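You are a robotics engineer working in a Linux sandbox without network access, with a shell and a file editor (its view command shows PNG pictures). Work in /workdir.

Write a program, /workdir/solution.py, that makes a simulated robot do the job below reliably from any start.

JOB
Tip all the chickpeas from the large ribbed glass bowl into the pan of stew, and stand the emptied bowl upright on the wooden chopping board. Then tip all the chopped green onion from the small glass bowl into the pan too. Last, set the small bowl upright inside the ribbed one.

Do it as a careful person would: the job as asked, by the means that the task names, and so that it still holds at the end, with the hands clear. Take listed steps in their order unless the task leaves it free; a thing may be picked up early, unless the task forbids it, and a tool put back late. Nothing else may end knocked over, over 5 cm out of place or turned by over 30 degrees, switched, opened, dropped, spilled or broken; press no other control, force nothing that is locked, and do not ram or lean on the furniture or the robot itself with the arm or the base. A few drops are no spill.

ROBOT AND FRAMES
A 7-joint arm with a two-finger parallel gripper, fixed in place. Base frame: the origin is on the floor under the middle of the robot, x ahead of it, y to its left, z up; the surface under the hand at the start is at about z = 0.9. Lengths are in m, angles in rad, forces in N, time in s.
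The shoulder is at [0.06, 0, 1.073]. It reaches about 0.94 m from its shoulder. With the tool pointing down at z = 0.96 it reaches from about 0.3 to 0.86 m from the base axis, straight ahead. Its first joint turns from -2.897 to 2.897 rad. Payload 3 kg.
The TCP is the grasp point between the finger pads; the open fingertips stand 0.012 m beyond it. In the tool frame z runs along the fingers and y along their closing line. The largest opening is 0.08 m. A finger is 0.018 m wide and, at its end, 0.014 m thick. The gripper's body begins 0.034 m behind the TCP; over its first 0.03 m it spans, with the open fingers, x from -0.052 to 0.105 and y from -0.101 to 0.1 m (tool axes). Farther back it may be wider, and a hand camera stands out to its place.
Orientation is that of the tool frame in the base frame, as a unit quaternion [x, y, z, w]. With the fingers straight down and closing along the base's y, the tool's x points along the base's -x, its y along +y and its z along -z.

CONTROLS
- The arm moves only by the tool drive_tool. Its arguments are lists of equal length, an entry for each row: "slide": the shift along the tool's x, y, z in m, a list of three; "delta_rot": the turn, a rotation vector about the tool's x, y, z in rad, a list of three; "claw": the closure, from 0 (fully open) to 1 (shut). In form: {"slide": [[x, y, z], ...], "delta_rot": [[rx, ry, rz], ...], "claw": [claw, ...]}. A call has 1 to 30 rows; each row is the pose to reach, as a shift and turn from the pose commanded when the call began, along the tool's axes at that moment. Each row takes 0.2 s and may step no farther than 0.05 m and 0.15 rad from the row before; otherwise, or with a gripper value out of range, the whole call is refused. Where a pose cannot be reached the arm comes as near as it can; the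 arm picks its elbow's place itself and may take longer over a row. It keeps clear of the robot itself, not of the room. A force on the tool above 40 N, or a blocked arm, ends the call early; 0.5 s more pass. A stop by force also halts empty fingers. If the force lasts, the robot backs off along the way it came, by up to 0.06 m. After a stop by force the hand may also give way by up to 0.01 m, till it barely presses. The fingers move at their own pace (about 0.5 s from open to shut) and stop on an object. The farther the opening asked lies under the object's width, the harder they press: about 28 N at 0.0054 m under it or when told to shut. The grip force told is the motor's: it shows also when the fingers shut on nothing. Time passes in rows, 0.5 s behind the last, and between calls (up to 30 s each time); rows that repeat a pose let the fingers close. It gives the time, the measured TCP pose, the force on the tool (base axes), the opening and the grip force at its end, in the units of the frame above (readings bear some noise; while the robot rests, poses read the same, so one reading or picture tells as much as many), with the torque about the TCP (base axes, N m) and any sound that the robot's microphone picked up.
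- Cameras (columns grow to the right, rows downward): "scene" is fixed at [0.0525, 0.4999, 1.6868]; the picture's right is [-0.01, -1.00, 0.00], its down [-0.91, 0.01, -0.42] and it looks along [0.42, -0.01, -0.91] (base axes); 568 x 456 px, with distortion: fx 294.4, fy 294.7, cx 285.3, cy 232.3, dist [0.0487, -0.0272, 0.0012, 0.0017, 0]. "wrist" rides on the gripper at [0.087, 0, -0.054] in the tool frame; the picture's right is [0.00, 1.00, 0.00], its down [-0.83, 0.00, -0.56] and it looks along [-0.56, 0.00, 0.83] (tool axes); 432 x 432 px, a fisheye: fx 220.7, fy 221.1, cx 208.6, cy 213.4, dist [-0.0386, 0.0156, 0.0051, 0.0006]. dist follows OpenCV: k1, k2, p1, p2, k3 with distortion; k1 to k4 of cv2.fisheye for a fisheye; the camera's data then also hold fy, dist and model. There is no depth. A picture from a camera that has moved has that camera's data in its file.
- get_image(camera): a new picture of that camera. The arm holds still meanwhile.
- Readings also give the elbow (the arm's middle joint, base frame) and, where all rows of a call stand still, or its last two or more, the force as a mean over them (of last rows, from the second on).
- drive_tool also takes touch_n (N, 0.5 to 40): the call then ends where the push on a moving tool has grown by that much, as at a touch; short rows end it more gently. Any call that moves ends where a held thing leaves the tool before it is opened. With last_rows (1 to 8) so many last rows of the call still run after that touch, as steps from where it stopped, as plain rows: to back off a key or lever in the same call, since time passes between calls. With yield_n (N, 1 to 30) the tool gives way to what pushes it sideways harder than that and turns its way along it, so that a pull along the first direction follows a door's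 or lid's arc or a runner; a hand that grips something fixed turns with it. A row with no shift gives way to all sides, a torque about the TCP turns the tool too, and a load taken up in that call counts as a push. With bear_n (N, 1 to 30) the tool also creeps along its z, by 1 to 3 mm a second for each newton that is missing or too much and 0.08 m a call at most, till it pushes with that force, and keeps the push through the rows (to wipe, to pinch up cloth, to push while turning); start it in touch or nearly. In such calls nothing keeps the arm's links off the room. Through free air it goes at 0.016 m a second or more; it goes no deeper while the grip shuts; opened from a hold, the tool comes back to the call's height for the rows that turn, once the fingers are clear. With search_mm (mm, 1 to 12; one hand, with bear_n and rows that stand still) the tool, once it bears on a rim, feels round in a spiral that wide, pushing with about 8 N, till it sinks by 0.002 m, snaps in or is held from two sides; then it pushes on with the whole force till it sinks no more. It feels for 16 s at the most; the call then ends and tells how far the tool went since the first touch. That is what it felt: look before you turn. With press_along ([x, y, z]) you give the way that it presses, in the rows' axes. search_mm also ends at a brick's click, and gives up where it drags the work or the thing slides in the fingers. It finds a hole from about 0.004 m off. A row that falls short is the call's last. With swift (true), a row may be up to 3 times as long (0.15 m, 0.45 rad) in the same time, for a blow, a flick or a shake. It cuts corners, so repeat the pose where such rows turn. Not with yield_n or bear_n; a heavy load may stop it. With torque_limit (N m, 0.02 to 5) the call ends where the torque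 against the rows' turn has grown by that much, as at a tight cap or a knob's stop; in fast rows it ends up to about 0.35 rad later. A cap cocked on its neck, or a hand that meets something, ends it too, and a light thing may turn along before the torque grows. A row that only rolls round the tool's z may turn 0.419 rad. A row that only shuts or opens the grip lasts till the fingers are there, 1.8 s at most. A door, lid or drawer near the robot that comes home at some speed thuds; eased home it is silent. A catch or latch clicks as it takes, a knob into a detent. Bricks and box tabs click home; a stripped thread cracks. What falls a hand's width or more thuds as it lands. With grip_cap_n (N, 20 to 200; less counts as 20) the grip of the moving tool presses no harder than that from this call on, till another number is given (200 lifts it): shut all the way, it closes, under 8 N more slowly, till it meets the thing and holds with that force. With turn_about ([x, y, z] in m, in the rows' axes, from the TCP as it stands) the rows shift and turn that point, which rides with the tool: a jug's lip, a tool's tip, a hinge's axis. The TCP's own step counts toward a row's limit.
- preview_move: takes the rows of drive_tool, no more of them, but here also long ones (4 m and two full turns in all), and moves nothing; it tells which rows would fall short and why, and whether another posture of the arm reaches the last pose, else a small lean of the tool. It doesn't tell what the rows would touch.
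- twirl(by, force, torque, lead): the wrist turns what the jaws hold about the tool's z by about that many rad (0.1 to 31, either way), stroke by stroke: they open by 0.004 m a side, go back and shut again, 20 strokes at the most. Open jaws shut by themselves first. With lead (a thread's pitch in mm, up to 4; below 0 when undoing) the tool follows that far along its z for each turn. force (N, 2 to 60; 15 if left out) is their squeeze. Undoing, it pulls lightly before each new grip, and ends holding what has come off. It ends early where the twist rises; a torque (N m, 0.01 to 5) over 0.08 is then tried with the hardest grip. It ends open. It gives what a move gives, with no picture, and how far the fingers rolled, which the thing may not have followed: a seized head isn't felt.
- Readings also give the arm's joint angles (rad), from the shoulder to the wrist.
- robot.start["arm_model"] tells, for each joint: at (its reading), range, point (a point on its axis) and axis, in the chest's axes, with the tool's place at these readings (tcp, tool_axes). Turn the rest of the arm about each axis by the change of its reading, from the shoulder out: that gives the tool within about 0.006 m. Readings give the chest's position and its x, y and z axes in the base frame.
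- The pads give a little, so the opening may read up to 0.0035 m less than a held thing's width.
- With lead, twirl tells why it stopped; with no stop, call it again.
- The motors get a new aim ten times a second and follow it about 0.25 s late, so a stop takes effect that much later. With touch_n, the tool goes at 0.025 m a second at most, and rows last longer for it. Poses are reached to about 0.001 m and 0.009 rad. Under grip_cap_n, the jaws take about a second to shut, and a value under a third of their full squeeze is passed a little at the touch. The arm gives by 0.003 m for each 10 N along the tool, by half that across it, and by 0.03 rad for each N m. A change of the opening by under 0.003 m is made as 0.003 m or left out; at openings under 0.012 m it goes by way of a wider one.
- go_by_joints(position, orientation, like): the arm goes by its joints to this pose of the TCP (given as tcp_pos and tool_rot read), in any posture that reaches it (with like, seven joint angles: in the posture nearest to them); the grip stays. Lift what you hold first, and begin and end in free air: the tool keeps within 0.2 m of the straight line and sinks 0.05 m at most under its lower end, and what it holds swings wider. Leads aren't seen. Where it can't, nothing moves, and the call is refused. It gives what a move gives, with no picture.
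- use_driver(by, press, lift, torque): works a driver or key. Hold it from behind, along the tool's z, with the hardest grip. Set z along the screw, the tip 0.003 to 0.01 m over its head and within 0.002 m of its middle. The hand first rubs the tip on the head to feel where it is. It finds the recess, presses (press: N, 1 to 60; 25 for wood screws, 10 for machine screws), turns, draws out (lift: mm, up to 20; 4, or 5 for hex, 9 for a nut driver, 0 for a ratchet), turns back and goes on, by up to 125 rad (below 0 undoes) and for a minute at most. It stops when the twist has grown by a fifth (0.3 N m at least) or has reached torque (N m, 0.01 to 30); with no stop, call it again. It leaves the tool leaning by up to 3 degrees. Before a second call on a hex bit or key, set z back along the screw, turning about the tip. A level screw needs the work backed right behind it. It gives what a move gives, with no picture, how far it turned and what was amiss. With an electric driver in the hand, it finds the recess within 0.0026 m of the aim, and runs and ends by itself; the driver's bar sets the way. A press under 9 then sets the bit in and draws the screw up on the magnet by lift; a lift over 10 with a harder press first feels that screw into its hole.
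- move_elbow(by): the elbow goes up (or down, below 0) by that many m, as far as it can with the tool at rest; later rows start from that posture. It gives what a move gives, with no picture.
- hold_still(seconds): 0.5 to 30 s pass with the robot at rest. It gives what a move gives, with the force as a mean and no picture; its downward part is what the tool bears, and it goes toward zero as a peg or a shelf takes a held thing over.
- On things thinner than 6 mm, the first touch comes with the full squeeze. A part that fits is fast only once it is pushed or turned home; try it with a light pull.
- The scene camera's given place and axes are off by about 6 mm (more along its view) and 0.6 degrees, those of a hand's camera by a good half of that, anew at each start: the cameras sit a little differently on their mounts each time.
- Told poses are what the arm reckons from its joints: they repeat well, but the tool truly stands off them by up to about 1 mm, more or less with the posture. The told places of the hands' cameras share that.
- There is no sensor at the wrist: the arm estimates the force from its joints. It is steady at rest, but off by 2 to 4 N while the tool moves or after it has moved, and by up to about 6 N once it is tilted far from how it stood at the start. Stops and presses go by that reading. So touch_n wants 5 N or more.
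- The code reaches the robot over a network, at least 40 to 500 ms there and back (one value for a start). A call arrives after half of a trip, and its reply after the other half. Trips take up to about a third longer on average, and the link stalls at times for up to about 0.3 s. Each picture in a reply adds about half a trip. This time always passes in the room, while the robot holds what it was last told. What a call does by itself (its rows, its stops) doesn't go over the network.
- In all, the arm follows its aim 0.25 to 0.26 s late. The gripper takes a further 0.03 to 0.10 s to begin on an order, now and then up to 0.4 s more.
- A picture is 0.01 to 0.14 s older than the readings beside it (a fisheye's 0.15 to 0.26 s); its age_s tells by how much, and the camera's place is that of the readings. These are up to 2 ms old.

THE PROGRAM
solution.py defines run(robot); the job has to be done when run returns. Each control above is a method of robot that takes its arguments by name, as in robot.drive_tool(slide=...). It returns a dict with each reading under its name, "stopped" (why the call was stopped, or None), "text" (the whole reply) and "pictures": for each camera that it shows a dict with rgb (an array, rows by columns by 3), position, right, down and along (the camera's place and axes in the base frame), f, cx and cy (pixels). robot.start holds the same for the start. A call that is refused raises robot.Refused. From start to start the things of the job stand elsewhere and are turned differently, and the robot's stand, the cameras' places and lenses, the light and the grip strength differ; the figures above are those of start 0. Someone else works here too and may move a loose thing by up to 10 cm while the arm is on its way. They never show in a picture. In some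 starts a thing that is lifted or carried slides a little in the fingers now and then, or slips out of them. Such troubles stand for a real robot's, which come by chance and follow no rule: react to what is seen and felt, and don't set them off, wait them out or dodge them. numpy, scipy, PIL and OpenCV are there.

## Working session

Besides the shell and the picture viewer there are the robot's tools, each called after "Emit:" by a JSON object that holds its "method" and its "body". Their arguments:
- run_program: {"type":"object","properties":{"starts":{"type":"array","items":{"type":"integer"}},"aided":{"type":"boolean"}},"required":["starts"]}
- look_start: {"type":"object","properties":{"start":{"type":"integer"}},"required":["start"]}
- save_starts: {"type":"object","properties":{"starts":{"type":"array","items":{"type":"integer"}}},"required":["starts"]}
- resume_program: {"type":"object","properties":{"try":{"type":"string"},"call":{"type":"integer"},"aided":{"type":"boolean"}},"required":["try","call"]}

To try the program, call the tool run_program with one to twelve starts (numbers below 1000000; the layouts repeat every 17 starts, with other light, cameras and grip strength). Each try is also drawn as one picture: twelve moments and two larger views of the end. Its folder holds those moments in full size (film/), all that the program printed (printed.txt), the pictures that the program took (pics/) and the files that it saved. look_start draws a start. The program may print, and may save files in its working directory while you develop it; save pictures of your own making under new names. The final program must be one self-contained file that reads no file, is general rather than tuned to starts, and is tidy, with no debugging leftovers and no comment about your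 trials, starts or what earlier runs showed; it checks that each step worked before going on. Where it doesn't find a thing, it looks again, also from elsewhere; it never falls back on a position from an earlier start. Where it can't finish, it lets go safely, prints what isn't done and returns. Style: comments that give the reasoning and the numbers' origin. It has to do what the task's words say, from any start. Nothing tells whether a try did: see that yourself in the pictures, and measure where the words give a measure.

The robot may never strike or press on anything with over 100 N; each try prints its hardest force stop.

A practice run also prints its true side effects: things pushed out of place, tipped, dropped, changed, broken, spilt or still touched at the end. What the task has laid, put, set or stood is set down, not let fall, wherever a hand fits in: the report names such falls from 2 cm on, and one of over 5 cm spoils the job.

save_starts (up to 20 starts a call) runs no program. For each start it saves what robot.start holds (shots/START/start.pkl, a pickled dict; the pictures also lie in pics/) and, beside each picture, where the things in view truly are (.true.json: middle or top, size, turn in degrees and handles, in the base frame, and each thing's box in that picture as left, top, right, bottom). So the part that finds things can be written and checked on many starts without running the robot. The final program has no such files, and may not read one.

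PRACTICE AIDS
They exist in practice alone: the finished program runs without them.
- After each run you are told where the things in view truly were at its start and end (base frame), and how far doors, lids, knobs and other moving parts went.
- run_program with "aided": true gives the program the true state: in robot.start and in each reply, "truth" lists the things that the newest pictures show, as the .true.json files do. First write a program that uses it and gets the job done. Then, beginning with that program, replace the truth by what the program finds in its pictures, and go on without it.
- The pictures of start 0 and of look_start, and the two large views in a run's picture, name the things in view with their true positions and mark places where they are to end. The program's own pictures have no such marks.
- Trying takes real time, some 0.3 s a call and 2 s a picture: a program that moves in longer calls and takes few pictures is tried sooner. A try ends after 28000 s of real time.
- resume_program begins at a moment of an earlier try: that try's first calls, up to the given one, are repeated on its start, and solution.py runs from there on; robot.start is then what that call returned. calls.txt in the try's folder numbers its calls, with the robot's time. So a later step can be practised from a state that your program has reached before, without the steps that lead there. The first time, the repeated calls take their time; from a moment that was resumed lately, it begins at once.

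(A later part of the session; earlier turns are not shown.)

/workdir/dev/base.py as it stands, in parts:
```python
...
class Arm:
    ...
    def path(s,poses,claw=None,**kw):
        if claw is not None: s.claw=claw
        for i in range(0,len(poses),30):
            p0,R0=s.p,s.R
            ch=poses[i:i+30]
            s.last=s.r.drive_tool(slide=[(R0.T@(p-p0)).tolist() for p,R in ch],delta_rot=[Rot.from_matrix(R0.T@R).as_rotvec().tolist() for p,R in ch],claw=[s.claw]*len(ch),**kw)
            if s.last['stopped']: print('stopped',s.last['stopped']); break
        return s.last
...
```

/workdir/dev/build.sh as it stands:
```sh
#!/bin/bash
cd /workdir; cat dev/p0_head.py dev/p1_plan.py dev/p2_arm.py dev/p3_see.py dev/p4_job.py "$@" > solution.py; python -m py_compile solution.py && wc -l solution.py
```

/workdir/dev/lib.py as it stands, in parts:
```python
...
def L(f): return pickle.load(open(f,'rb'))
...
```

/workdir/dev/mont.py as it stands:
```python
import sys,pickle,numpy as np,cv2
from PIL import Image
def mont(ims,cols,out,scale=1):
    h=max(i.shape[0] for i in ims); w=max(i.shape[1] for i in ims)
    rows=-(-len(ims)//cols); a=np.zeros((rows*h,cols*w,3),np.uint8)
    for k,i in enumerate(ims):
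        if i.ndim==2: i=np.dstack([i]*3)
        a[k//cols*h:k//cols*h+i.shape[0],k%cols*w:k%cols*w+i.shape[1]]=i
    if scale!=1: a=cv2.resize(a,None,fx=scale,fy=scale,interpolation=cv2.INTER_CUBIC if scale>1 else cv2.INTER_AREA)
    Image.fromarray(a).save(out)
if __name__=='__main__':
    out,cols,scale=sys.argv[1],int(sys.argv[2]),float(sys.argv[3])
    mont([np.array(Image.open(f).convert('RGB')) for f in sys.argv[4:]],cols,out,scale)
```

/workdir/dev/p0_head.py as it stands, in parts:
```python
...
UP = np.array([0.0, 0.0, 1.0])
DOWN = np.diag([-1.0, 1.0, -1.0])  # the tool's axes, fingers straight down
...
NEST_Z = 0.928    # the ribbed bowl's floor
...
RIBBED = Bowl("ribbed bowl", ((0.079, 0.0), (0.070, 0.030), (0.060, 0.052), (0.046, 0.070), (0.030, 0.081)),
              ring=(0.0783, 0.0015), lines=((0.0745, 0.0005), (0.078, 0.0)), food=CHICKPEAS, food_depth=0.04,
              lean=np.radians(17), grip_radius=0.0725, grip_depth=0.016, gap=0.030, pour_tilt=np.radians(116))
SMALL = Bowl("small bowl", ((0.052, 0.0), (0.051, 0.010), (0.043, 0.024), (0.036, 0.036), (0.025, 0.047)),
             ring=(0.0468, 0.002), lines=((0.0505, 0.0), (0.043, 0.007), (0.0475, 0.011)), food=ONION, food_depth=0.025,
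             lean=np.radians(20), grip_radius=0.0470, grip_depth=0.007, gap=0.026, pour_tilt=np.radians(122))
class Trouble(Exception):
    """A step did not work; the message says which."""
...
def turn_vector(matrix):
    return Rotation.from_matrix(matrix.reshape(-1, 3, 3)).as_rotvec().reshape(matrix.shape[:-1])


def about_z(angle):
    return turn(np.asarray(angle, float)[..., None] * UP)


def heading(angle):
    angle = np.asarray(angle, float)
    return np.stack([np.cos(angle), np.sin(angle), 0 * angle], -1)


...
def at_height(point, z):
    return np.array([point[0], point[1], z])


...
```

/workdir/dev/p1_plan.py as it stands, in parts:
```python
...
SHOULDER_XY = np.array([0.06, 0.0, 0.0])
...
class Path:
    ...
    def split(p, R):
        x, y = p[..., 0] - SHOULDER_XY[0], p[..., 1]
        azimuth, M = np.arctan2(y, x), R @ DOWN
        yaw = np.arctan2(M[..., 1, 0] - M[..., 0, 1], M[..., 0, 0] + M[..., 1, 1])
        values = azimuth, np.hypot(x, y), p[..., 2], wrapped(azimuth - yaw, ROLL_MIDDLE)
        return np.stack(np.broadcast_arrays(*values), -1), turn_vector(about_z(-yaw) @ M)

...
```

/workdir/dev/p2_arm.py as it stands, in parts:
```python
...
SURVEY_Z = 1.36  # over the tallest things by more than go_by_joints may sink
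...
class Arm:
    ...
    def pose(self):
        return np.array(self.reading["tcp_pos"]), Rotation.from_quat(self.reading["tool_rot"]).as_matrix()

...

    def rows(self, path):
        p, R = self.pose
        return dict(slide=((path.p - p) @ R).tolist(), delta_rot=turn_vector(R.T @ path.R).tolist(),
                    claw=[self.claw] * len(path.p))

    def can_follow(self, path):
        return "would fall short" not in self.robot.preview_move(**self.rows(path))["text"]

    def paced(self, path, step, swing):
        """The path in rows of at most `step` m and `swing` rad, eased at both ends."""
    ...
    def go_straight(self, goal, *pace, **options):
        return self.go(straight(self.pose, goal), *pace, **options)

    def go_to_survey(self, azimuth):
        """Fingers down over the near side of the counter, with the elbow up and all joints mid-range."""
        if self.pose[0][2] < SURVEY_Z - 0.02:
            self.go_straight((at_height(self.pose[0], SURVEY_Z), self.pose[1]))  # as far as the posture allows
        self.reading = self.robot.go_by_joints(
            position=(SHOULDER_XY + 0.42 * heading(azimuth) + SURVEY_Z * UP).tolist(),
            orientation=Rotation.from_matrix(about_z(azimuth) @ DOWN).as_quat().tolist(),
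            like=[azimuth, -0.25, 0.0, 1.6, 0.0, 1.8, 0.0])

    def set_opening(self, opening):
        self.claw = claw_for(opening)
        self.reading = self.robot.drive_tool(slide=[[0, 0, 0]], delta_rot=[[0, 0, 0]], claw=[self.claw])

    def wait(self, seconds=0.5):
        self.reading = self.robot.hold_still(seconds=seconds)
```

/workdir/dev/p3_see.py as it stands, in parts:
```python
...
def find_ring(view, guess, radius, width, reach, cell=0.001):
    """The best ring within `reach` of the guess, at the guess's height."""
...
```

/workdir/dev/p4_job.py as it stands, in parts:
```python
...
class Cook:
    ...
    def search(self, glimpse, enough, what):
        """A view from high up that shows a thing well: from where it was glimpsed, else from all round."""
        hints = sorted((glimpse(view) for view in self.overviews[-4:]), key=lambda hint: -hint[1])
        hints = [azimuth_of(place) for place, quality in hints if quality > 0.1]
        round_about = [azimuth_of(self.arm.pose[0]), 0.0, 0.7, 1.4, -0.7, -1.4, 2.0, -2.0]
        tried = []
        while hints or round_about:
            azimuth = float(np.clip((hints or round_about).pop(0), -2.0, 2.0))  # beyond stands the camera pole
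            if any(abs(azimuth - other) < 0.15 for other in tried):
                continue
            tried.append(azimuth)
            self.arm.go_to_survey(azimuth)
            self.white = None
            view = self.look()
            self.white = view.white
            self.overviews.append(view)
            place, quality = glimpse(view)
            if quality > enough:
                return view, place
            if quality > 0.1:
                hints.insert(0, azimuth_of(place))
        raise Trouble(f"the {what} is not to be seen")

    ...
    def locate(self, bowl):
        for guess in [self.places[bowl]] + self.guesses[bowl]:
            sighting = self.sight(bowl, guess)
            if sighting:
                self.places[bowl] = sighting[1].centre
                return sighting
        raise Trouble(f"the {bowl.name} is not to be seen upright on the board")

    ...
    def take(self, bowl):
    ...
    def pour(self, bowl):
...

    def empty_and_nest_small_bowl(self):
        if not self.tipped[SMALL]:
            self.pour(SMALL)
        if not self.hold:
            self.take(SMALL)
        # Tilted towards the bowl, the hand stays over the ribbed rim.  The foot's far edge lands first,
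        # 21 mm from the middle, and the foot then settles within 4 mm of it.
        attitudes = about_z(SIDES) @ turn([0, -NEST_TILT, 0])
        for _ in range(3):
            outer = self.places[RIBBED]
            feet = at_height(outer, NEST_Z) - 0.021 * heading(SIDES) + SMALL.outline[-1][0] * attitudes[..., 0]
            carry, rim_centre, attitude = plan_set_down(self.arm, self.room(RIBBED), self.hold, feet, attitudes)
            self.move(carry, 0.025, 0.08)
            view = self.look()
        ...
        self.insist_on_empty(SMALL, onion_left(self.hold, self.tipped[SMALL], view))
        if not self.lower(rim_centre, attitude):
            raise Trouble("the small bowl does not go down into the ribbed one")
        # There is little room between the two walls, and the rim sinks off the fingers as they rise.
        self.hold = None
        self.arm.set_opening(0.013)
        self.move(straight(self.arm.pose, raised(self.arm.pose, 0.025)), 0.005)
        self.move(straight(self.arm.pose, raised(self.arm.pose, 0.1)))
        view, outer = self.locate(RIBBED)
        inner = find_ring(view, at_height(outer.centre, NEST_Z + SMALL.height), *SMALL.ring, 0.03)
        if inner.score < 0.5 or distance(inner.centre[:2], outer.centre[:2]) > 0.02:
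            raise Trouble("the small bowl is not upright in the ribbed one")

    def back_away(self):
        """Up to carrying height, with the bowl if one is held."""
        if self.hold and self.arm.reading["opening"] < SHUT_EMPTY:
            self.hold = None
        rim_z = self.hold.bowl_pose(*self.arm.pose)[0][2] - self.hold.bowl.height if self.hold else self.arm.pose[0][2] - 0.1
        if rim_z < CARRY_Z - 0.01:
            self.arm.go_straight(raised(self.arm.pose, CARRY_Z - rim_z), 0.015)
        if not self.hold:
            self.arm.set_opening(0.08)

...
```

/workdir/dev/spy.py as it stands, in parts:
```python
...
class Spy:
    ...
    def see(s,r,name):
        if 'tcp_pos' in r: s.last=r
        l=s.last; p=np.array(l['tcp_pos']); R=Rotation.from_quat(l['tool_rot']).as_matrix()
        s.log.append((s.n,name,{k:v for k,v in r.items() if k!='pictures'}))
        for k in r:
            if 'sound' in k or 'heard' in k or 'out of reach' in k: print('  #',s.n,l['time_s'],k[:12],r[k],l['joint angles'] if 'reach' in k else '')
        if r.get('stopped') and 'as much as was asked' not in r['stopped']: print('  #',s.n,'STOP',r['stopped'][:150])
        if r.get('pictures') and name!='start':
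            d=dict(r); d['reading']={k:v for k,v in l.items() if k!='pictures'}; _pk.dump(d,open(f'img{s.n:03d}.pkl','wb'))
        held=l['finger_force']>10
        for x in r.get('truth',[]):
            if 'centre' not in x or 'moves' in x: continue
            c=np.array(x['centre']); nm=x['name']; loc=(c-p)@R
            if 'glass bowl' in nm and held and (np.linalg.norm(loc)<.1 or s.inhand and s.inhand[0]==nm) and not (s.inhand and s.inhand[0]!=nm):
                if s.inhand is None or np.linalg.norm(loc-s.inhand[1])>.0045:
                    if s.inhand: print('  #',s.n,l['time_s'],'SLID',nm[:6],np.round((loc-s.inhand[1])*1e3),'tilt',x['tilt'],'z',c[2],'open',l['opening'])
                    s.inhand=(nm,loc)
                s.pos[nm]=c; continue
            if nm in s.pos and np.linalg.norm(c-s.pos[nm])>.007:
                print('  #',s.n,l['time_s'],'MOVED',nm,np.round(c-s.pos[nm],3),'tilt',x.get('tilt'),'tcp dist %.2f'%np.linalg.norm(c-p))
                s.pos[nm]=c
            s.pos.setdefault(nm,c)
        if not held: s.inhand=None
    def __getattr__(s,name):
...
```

```bash
cd /workdir && python - <<'E'
exec(open('dev/lib.py').read())
log=L('runs/013_start2/log.pkl')
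for n,name,r in log:
    if 62<=n<=95:
        t=[x for x in r.get('truth',[]) if x['name']=='small glass bowl']
        print(n,name,r.get('time_s'),r.get('tcp_pos'),r.get('opening'),r.get('finger_force'),r.get('force'),t and (t[0]['centre'],t[0]['tilt']),(r.get('stopped') or '')[:50])
print()
log=L('runs/013_start7/log.pkl')
for n,name,r in log[:50]:
    if name=='preview_move' and 'short' in r['text']: print(n,r['text'][:330])
print(open('runs/013_start11/calls.txt').read()[:900])
print([ (n,name,r.get('tcp_pos'),r.get('elbow')) for n,name,r in L('runs/013_start11/log.pkl')[:3]])
E
```

```text
62 get_image None None None None None ([0.477, -0.211, 0.946], 0) 
63 preview_move None None None None None ([0.477, -0.211, 0.946], 0) 
64 drive_tool 107.4 [0.5467, -0.1705, 1.0463] 0.0257 0.1 [1.6, -0.7, 2.2] ([0.477, -0.211, 0.946], 0) 
65 hold_still 108.5 [0.5468, -0.1705, 1.0463] 0.0257 0.0 [1.6, -0.6, 2.2] ([0.477, -0.211, 0.946], 0) 
66 get_image None None None None None ([0.477, -0.211, 0.946], 0) 
67 drive_tool 113.3 [0.5197, -0.1865, 0.9617] 0.0257 0.2 [0.2, 0.1, 3.9] ([0.477, -0.211, 0.946], 0) 
68 drive_tool 114.3 [0.5195, -0.1864, 0.9622] 0.004 42.9 [-0.1, 0.5, 3.4] ([0.478, -0.21, 0.946], 0) 
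69 hold_still 115.4 [0.5195, -0.1864, 0.9622] 0.004 43.1 [0.0, 0.3, 3.3] ([0.478, -0.21, 0.946], 0) 
70 get_image None None None None None ([0.478, -0.21, 0.946], 0) 
71 drive_tool 118.3 [0.5197, -0.1865, 1.0896] 0.0037 43.3 [0.8, -1.3, -0.7] ([0.478, -0.21, 1.073], 2) 
72 hold_still 119.4 [0.5197, -0.1865, 1.0894] 0.0037 43.5 [0.9, -1.5, -0.6] ([0.478, -0.21, 1.073], 2) 
73 get_image None None None None None ([0.478, -0.21, 1.073], 2) 
74 preview_move None None None None None ([0.478, -0.21, 1.073], 2) 
75 drive_tool 126.7 [0.5052, 0.3906, 1.096] 0.0037 43.1 [2.4, -2.7, -1.1] ([0.55, 0.374, 1.079], 2) 
76 drive_tool 127.7 [0.4934, 0.4109, 1.093] 0.0037 42.9 [2.2, -2.6, -3.0] ([0.539, 0.397, 1.076], 2) 
77 hold_still 128.7 [0.4934, 0.4108, 1.0931] 0.0037 43.5 [2.0, -2.6, -2.8] ([0.539, 0.397, 1.076], 2) 
78 get_image None None None None None ([0.539, 0.397, 1.076], 2) 
79 drive_tool 132.3 [0.5007, 0.4042, 1.0837] 0.0034 43.6 [-0.7, 0.3, -0.4] ([0.527, 0.406, 1.039], 44) 
80 drive_tool 138.9 [0.5703, 0.3518, 1.1112] 0.0031 43.3 [-3.2, -0.9, 1.3] ([0.556, 0.385, 1.07], 102) 
81 drive_tool 141.7 [0.5954, 0.3321, 1.1522] 0.0031 43.2 [-1.5, -3.0, -0.4] ([0.572, 0.373, 1.124], 121) 
82 hold_still 143.3 [0.5953, 0.3322, 1.1521] 0.0031 43.5 [-1.3, -3.0, -0.3] ([0.572, 0.373, 1.124], 121) 
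83 drive_tool 148.3 [0.4932, 0.4105, 1.093] 0.0031 43.4 [1.1, -0.1, -3.6] ([0.541, 0.396, 1.07], 2) 
84 hold_still 149.4 [0.4931, 0.4106, 1.093] 0.0031 43.1 [1.2, -0.1, -3.6] ([0.541, 0.397, 1.07], 2) 
85 get_image None None None None None ([0.541, 0.397, 1.07], 2) 
86 preview_move None None None None None ([0.541, 0.397, 1.07], 2) 
87 drive_tool 156.3 [0.7728, -0.1994, 1.1199] 0.0028 43.3 [1.2, 0.6, -0.3] ([0.795, -0.237, 1.075], 15) 
88 drive_tool 157.4 [0.7722, -0.2243, 1.1177] 0.0028 42.5 [2.1, 0.3, 0.5] ([0.793, -0.262, 1.072], 16) 
89 hold_still 158.5 [0.7723, -0.224, 1.1178] 0.0028 43.0 [2.0, 0.1, 0.6] ([0.793, -0.262, 1.072], 16) 
90 get_image None None None None None ([0.793, -0.262, 1.072], 16) 
91 drive_tool 163.6 [0.7714, -0.2219, 1.0199] 0.0 33.0 [2.1, -1.1, 2.8] ([0.786, -0.252, 0.952], 0) stopped in row 22: the held thing left the tool; t
92 hold_still 164.7 [0.7714, -0.2219, 1.0198] 0.0 33.2 [1.8, -1.5, 2.8] ([0.786, -0.252, 0.952], 0) 
93 drive_tool 167.5 [0.771, -0.2219, 1.1503] 0.0 33.9 [2.4, -0.8, -0.8] ([0.786, -0.252, 0.952], 0) 
94 drive_tool 168.7 [0.771, -0.2218, 1.1502] 0.0797 0.2 [2.8, -0.8, -0.5] ([0.786, -0.252, 0.952], 0) 
95 drive_tool 170.6 [0.7693, -0.2227, 1.2082] 0.0797 0.0 [2.3, -0.6, 1.2] ([0.786, -0.252, 0.952], 0) 

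27 would fall short: row 10, 11, 12, 13, 14, 15, 16, 17, 18, 19, 20, 21, 22, 23, 24, 25, 26 (row 10: joint 7 at its end (1 is at the shoulder); short by 0.012 m and 1.972 rad; another posture of the arm reaches the last pose)
28 would fall short: row 10, 11, 12, 13, 14, 15, 16, 17, 18, 19, 20, 21, 22, 23, 24, 25, 26 (row 10: joint 7 at its end (1 is at the shoulder); short by 0.011 m and 1.955 rad; another posture of the arm reaches the last pose)
29 would fall short: row 11, 12, 13, 14, 15, 16, 17, 18, 19, 20, 21, 22, 23, 24, 25, 26 (row 11: joint 7 at its end (1 is at the shoulder); short by 0.012 m and 1.92 rad; another posture of the arm reaches the last pose)
30 would fall short: row 10, 11, 12, 13, 14, 15, 16, 17, 18, 19, 20, 21, 22, 23, 24, 25, 26 (row 10: joint 7 at its end (1 is at the shoulder); short by 0.01 m and 1.71 rad; another posture of the arm reaches the last pose)
31 would fall short: row 10, 11, 12, 13, 14, 15, 16, 17, 18, 19, 20, 21, 22, 23, 24, 25, 26 (row 10: joint 7 at its end (1 is at the shoulder); short by 0.01 m and 1.728 rad; another posture of the arm reaches the last pose)
32 would fall short: row 11, 12, 13, 14, 15, 16, 17, 18, 19, 20, 21, 22, 23, 24, 25, 26 (row 11: joint 7 at its end (1 is at the shoulder); short by 0.014 m and 1.972 rad; another posture of the arm reaches the last pose)
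33 would fall short: row 10, 11, 12, 13, 14, 15, 16, 17, 18, 19, 20, 21, 22, 23, 24, 25, 26 (row 10: joint 7 at its end (1 is at the shoulder); short by 0.012 m and 1.937 rad; another posture of the arm reaches the last pose)
34 would fall short: row 11, 12, 13, 14, 15, 16, 17, 18, 19, 20, 21, 22, 23, 24, 25, 26 (row 11: joint 7 at its end (1 is at the shoulder); short by 0.012 m and 1.92 rad; another posture of the arm reaches the last pose)
35 would fall short: row 11, 12, 13, 14, 15, 16, 17, 18, 19, 20, 21, 22, 23, 24, 25, 26 (row 11: joint 7 at its end (1 is at the shoulder); short by 0.012 m and 1.955 rad; another posture of the arm reaches the last pose)
36 would fall short: row 9, 10, 11, 12, 13, 14, 15, 16, 17, 18, 19, 20, 21, 22, 23, 24, 25, 26 (row 9: joint 7 at its end (1 is at the shoulder); short by 0.01 m and 1.798 rad; another posture of the arm reaches the last pose)
37 would fall short: row 11, 12, 13, 14, 15, 16, 17, 18, 19, 20, 21, 22, 23, 24, 25, 26 (row 11: joint 7 at its end (1 is at the shoulder); short by 0.013 m and 1.937 rad; another posture of the arm reaches the last pose)
38 would fall short: row 10, 11, 12, 13, 14, 15, 16, 17, 18, 19, 20, 21, 22, 23, 24, 25, 26 (row 10: joint 2, 7 at its end (1 is at the shoulder); short by 0.011 m and 1.693 rad; another posture of the arm reaches the last pose)
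41 would fall short: row 10, 11, 12, 13, 14, 15, 16, 17, 18, 19, 20, 21, 22, 23, 24, 25, 26 (row 10: joint 7 at its end (1 is at the shoulder); short by 0.012 m and 1.972 rad; another posture of the arm reaches the last pose)
42 would fall short: row 10, 11, 12, 13, 14, 15, 16, 17, 18, 19, 20, 21, 22, 23, 24, 25, 26 (row 10: joint 7 at its end (1 is at the shoulder); short by 0.011 m and 1.955 rad; another posture of the arm reaches the last pose)
43 would fall short: row 11, 12, 13, 14, 15, 16, 17, 18, 19, 20, 21, 22, 23, 24, 25, 26 (row 11: joint 7 at its end (1 is at the shoulder); short by 0.012 m and 1.92 rad; another posture of the arm reaches the last pose)
44 would fall short: row 10, 11, 12, 13, 14, 15, 16, 17, 18, 19, 20, 21, 22, 23, 24, 25, 26 (row 10: joint 7 at its end (1 is at the shoulder); short by 0.011 m and 1.71 rad; another posture of the arm reaches the last pose)
45 would fall short: row 10, 11, 12, 13, 14, 15, 16, 17, 18, 19, 20, 21, 22, 23, 24, 25, 26 (row 10: joint 7 at its end (1 is at the shoulder); short by 0.01 m and 1.728 rad; another posture of the arm reaches the last pose)
46 would fall short: row 11, 12, 13, 14, 15, 16, 17, 18, 19, 20, 21, 22, 23, 24, 25, 26 (row 11: joint 7 at its end (1 is at the shoulder); short by 0.014 m and 1.972 rad; another posture of the arm reaches the last pose)
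47 would fall short: row 10, 11, 12, 13, 14, 15, 16, 17, 18, 19, 20, 21, 22, 23, 24, 25, 26 (row 10: joint 7 at its end (1 is at the shoulder); short by 0.012 m and 1.937 rad; another posture of the arm reaches the last pose)
48 would fall short: row 11, 12, 13, 14, 15, 16, 17, 18, 19, 20, 21, 22, 23, 24, 25, 26 (row 11: joint 7 at its end (1 is at the shoulder); short by 0.012 m and 1.92 rad; another posture of the arm reaches the last pose)
49 would fall short: row 11, 12, 13, 14, 15, 16, 17, 18, 19, 20, 21, 22, 23, 24, 25, 26 (row 11: joint 7 at its end (1 is at the shoulder); short by 0.012 m and 1.955 rad; another posture of the arm reaches the last pose)
1 1.1 s drive_tool
2 2.3 s drive_tool
3 3.6 s drive_tool
4 4.8 s drive_tool
5 6.0 s drive_tool
6 7.2 s drive_tool
7 8.4 s drive_tool
8 9.6 s drive_tool
9 10.8 s drive_tool
10 11.9 s drive_tool
11 13.2 s drive_tool
12 14.3 s drive_tool
13 15.5 s drive_tool
14 16.7 s drive_tool
15 17.9 s drive_tool
16 19.1 s drive_tool
17 20.0 s drive_tool

[(0, 'start', [-0.0698, 0.3922, 1.238], [0.0361, -0.0729, 1.3899]), (1, 'drive_tool', [-0.0698, 0.392, 1.2418], [0.0361, -0.0729, 1.3899]), (3, 'drive_tool', [-0.0698, 0.3921, 1.2418], [0.036, -0.0731, 1.3911])]
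```

```bash
cd /workdir && python - <<'E'
s=open('dev/p2_arm.py').read()
a=s.index('    def rows('); b=s.index('    def can_follow')
s=s[:a]+'''    def rows(self, path):
        p, R = self.pose
        turns = turn_vector(R.T @ path.R)
        for k in range(1, len(turns)):  # past half a turn, keep going the same way round
            if turns[k] @ turns[k - 1] < -np.pi:
                turns[k] *= 1 - 2 * np.pi / np.linalg.norm(turns[k])
        return dict(slide=((path.p - p) @ R).tolist(), delta_rot=turns.tolist(), claw=[self.claw] * len(turns))

'''+s[b:]
a=s.index('    def go_to_survey'); b=s.index('    def set_opening')
s=s[:a]+'''    def go_to_survey(self, azimuth):
        """Fingers down over the counter's near side, elbow up, joints mid-range.  Tells whether it got there."""
        if self.pose[0][2] < SURVEY_Z - 0.02:
            self.go_straight((at_height(self.pose[0], SURVEY_Z), self.pose[1]))  # as far as the posture allows
        try:
            self.reading = self.robot.go_by_joints(
                position=(SHOULDER_XY + 0.42 * heading(azimuth) + SURVEY_Z * UP).tolist(),
                orientation=Rotation.from_matrix(about_z(azimuth) @ DOWN).as_quat().tolist(),
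                like=[azimuth, -0.25, 0.0, 1.6, 0.0, 1.8, 0.0])
        except self.robot.Refused:
            return False
        return not self.reading["stopped"]

'''+s[b:]
open('dev/p2_arm.py','w').write(s)
s=open('dev/p4_job.py').read()
s=s.replace("0.0, 0.7, 1.4, -0.7, -1.4, 2.0, -2.0]","0.0, 0.8, 1.6, -0.8, -1.6]").replace("-2.0, 2.0))  # beyond stands the camera pole","-1.6, 1.6))  # beyond stands the camera pole")
s=s.replace('''            self.arm.go_to_survey(azimuth)
''','''            if not self.arm.go_to_survey(azimuth):
                continue
''')
a=s.index('    def empty_and_nest_small_bowl'); b=s.index('        # Tilted towards')
s=s[:a]+'''    def nest(self):
'''+s[b:]
a=s.index('        view, outer = self.locate(RIBBED)'); b=s.index('    def back_away')
s=s[:a]+'''
    def nested(self):
        """Whether the small rim shows as a level ring, at the right height, in the middle of the ribbed one."""
        view, outer = self.locate(RIBBED)
        inner = find_ring(view, at_height(outer.centre, NEST_Z + SMALL.height), *SMALL.ring, 0.02)
        return inner.score > 0.5

    def empty_and_nest_small_bowl(self):
        if not self.tipped[SMALL]:
            self.pour(SMALL)
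        if not self.hold:
            if self.nested():
                return
            self.take(SMALL)
        self.nest()
        if not self.nested():
            raise Trouble("the small bowl is not upright in the ribbed one")

'''+s[b:]
open('dev/p4_job.py','w').write(s)
s=open('dev/spy.py').read()
s=s.replace("if 'sound' in k or 'heard' in k or 'out of reach' in k:","if 'sound' in k or 'heard' in k or 'out of reach' in k:")
s=s.replace("        if r.get('stopped') and","        if name=='preview_move' and 'would fall' in r['text']: print('  #',s.n,'PREVIEW',r['text'].split('(',1)[1][:70])\n        if r.get('stopped') and")
s=s.replace("if not held: s.inhand=None","if not held or l['opening']<.001: s.inhand=None").replace("held=l['finger_force']>10","held=l['finger_force']>10 and l['opening']>.001")
s=s.replace("s.pos[nm]=c; continue","s.pos.pop(nm,None); continue").replace(">.007:\n",">.011:\n")
open('dev/spy.py','w').write(s)
E
dev/build.sh dev/spy.py
```

```text
1130 solution.py
```

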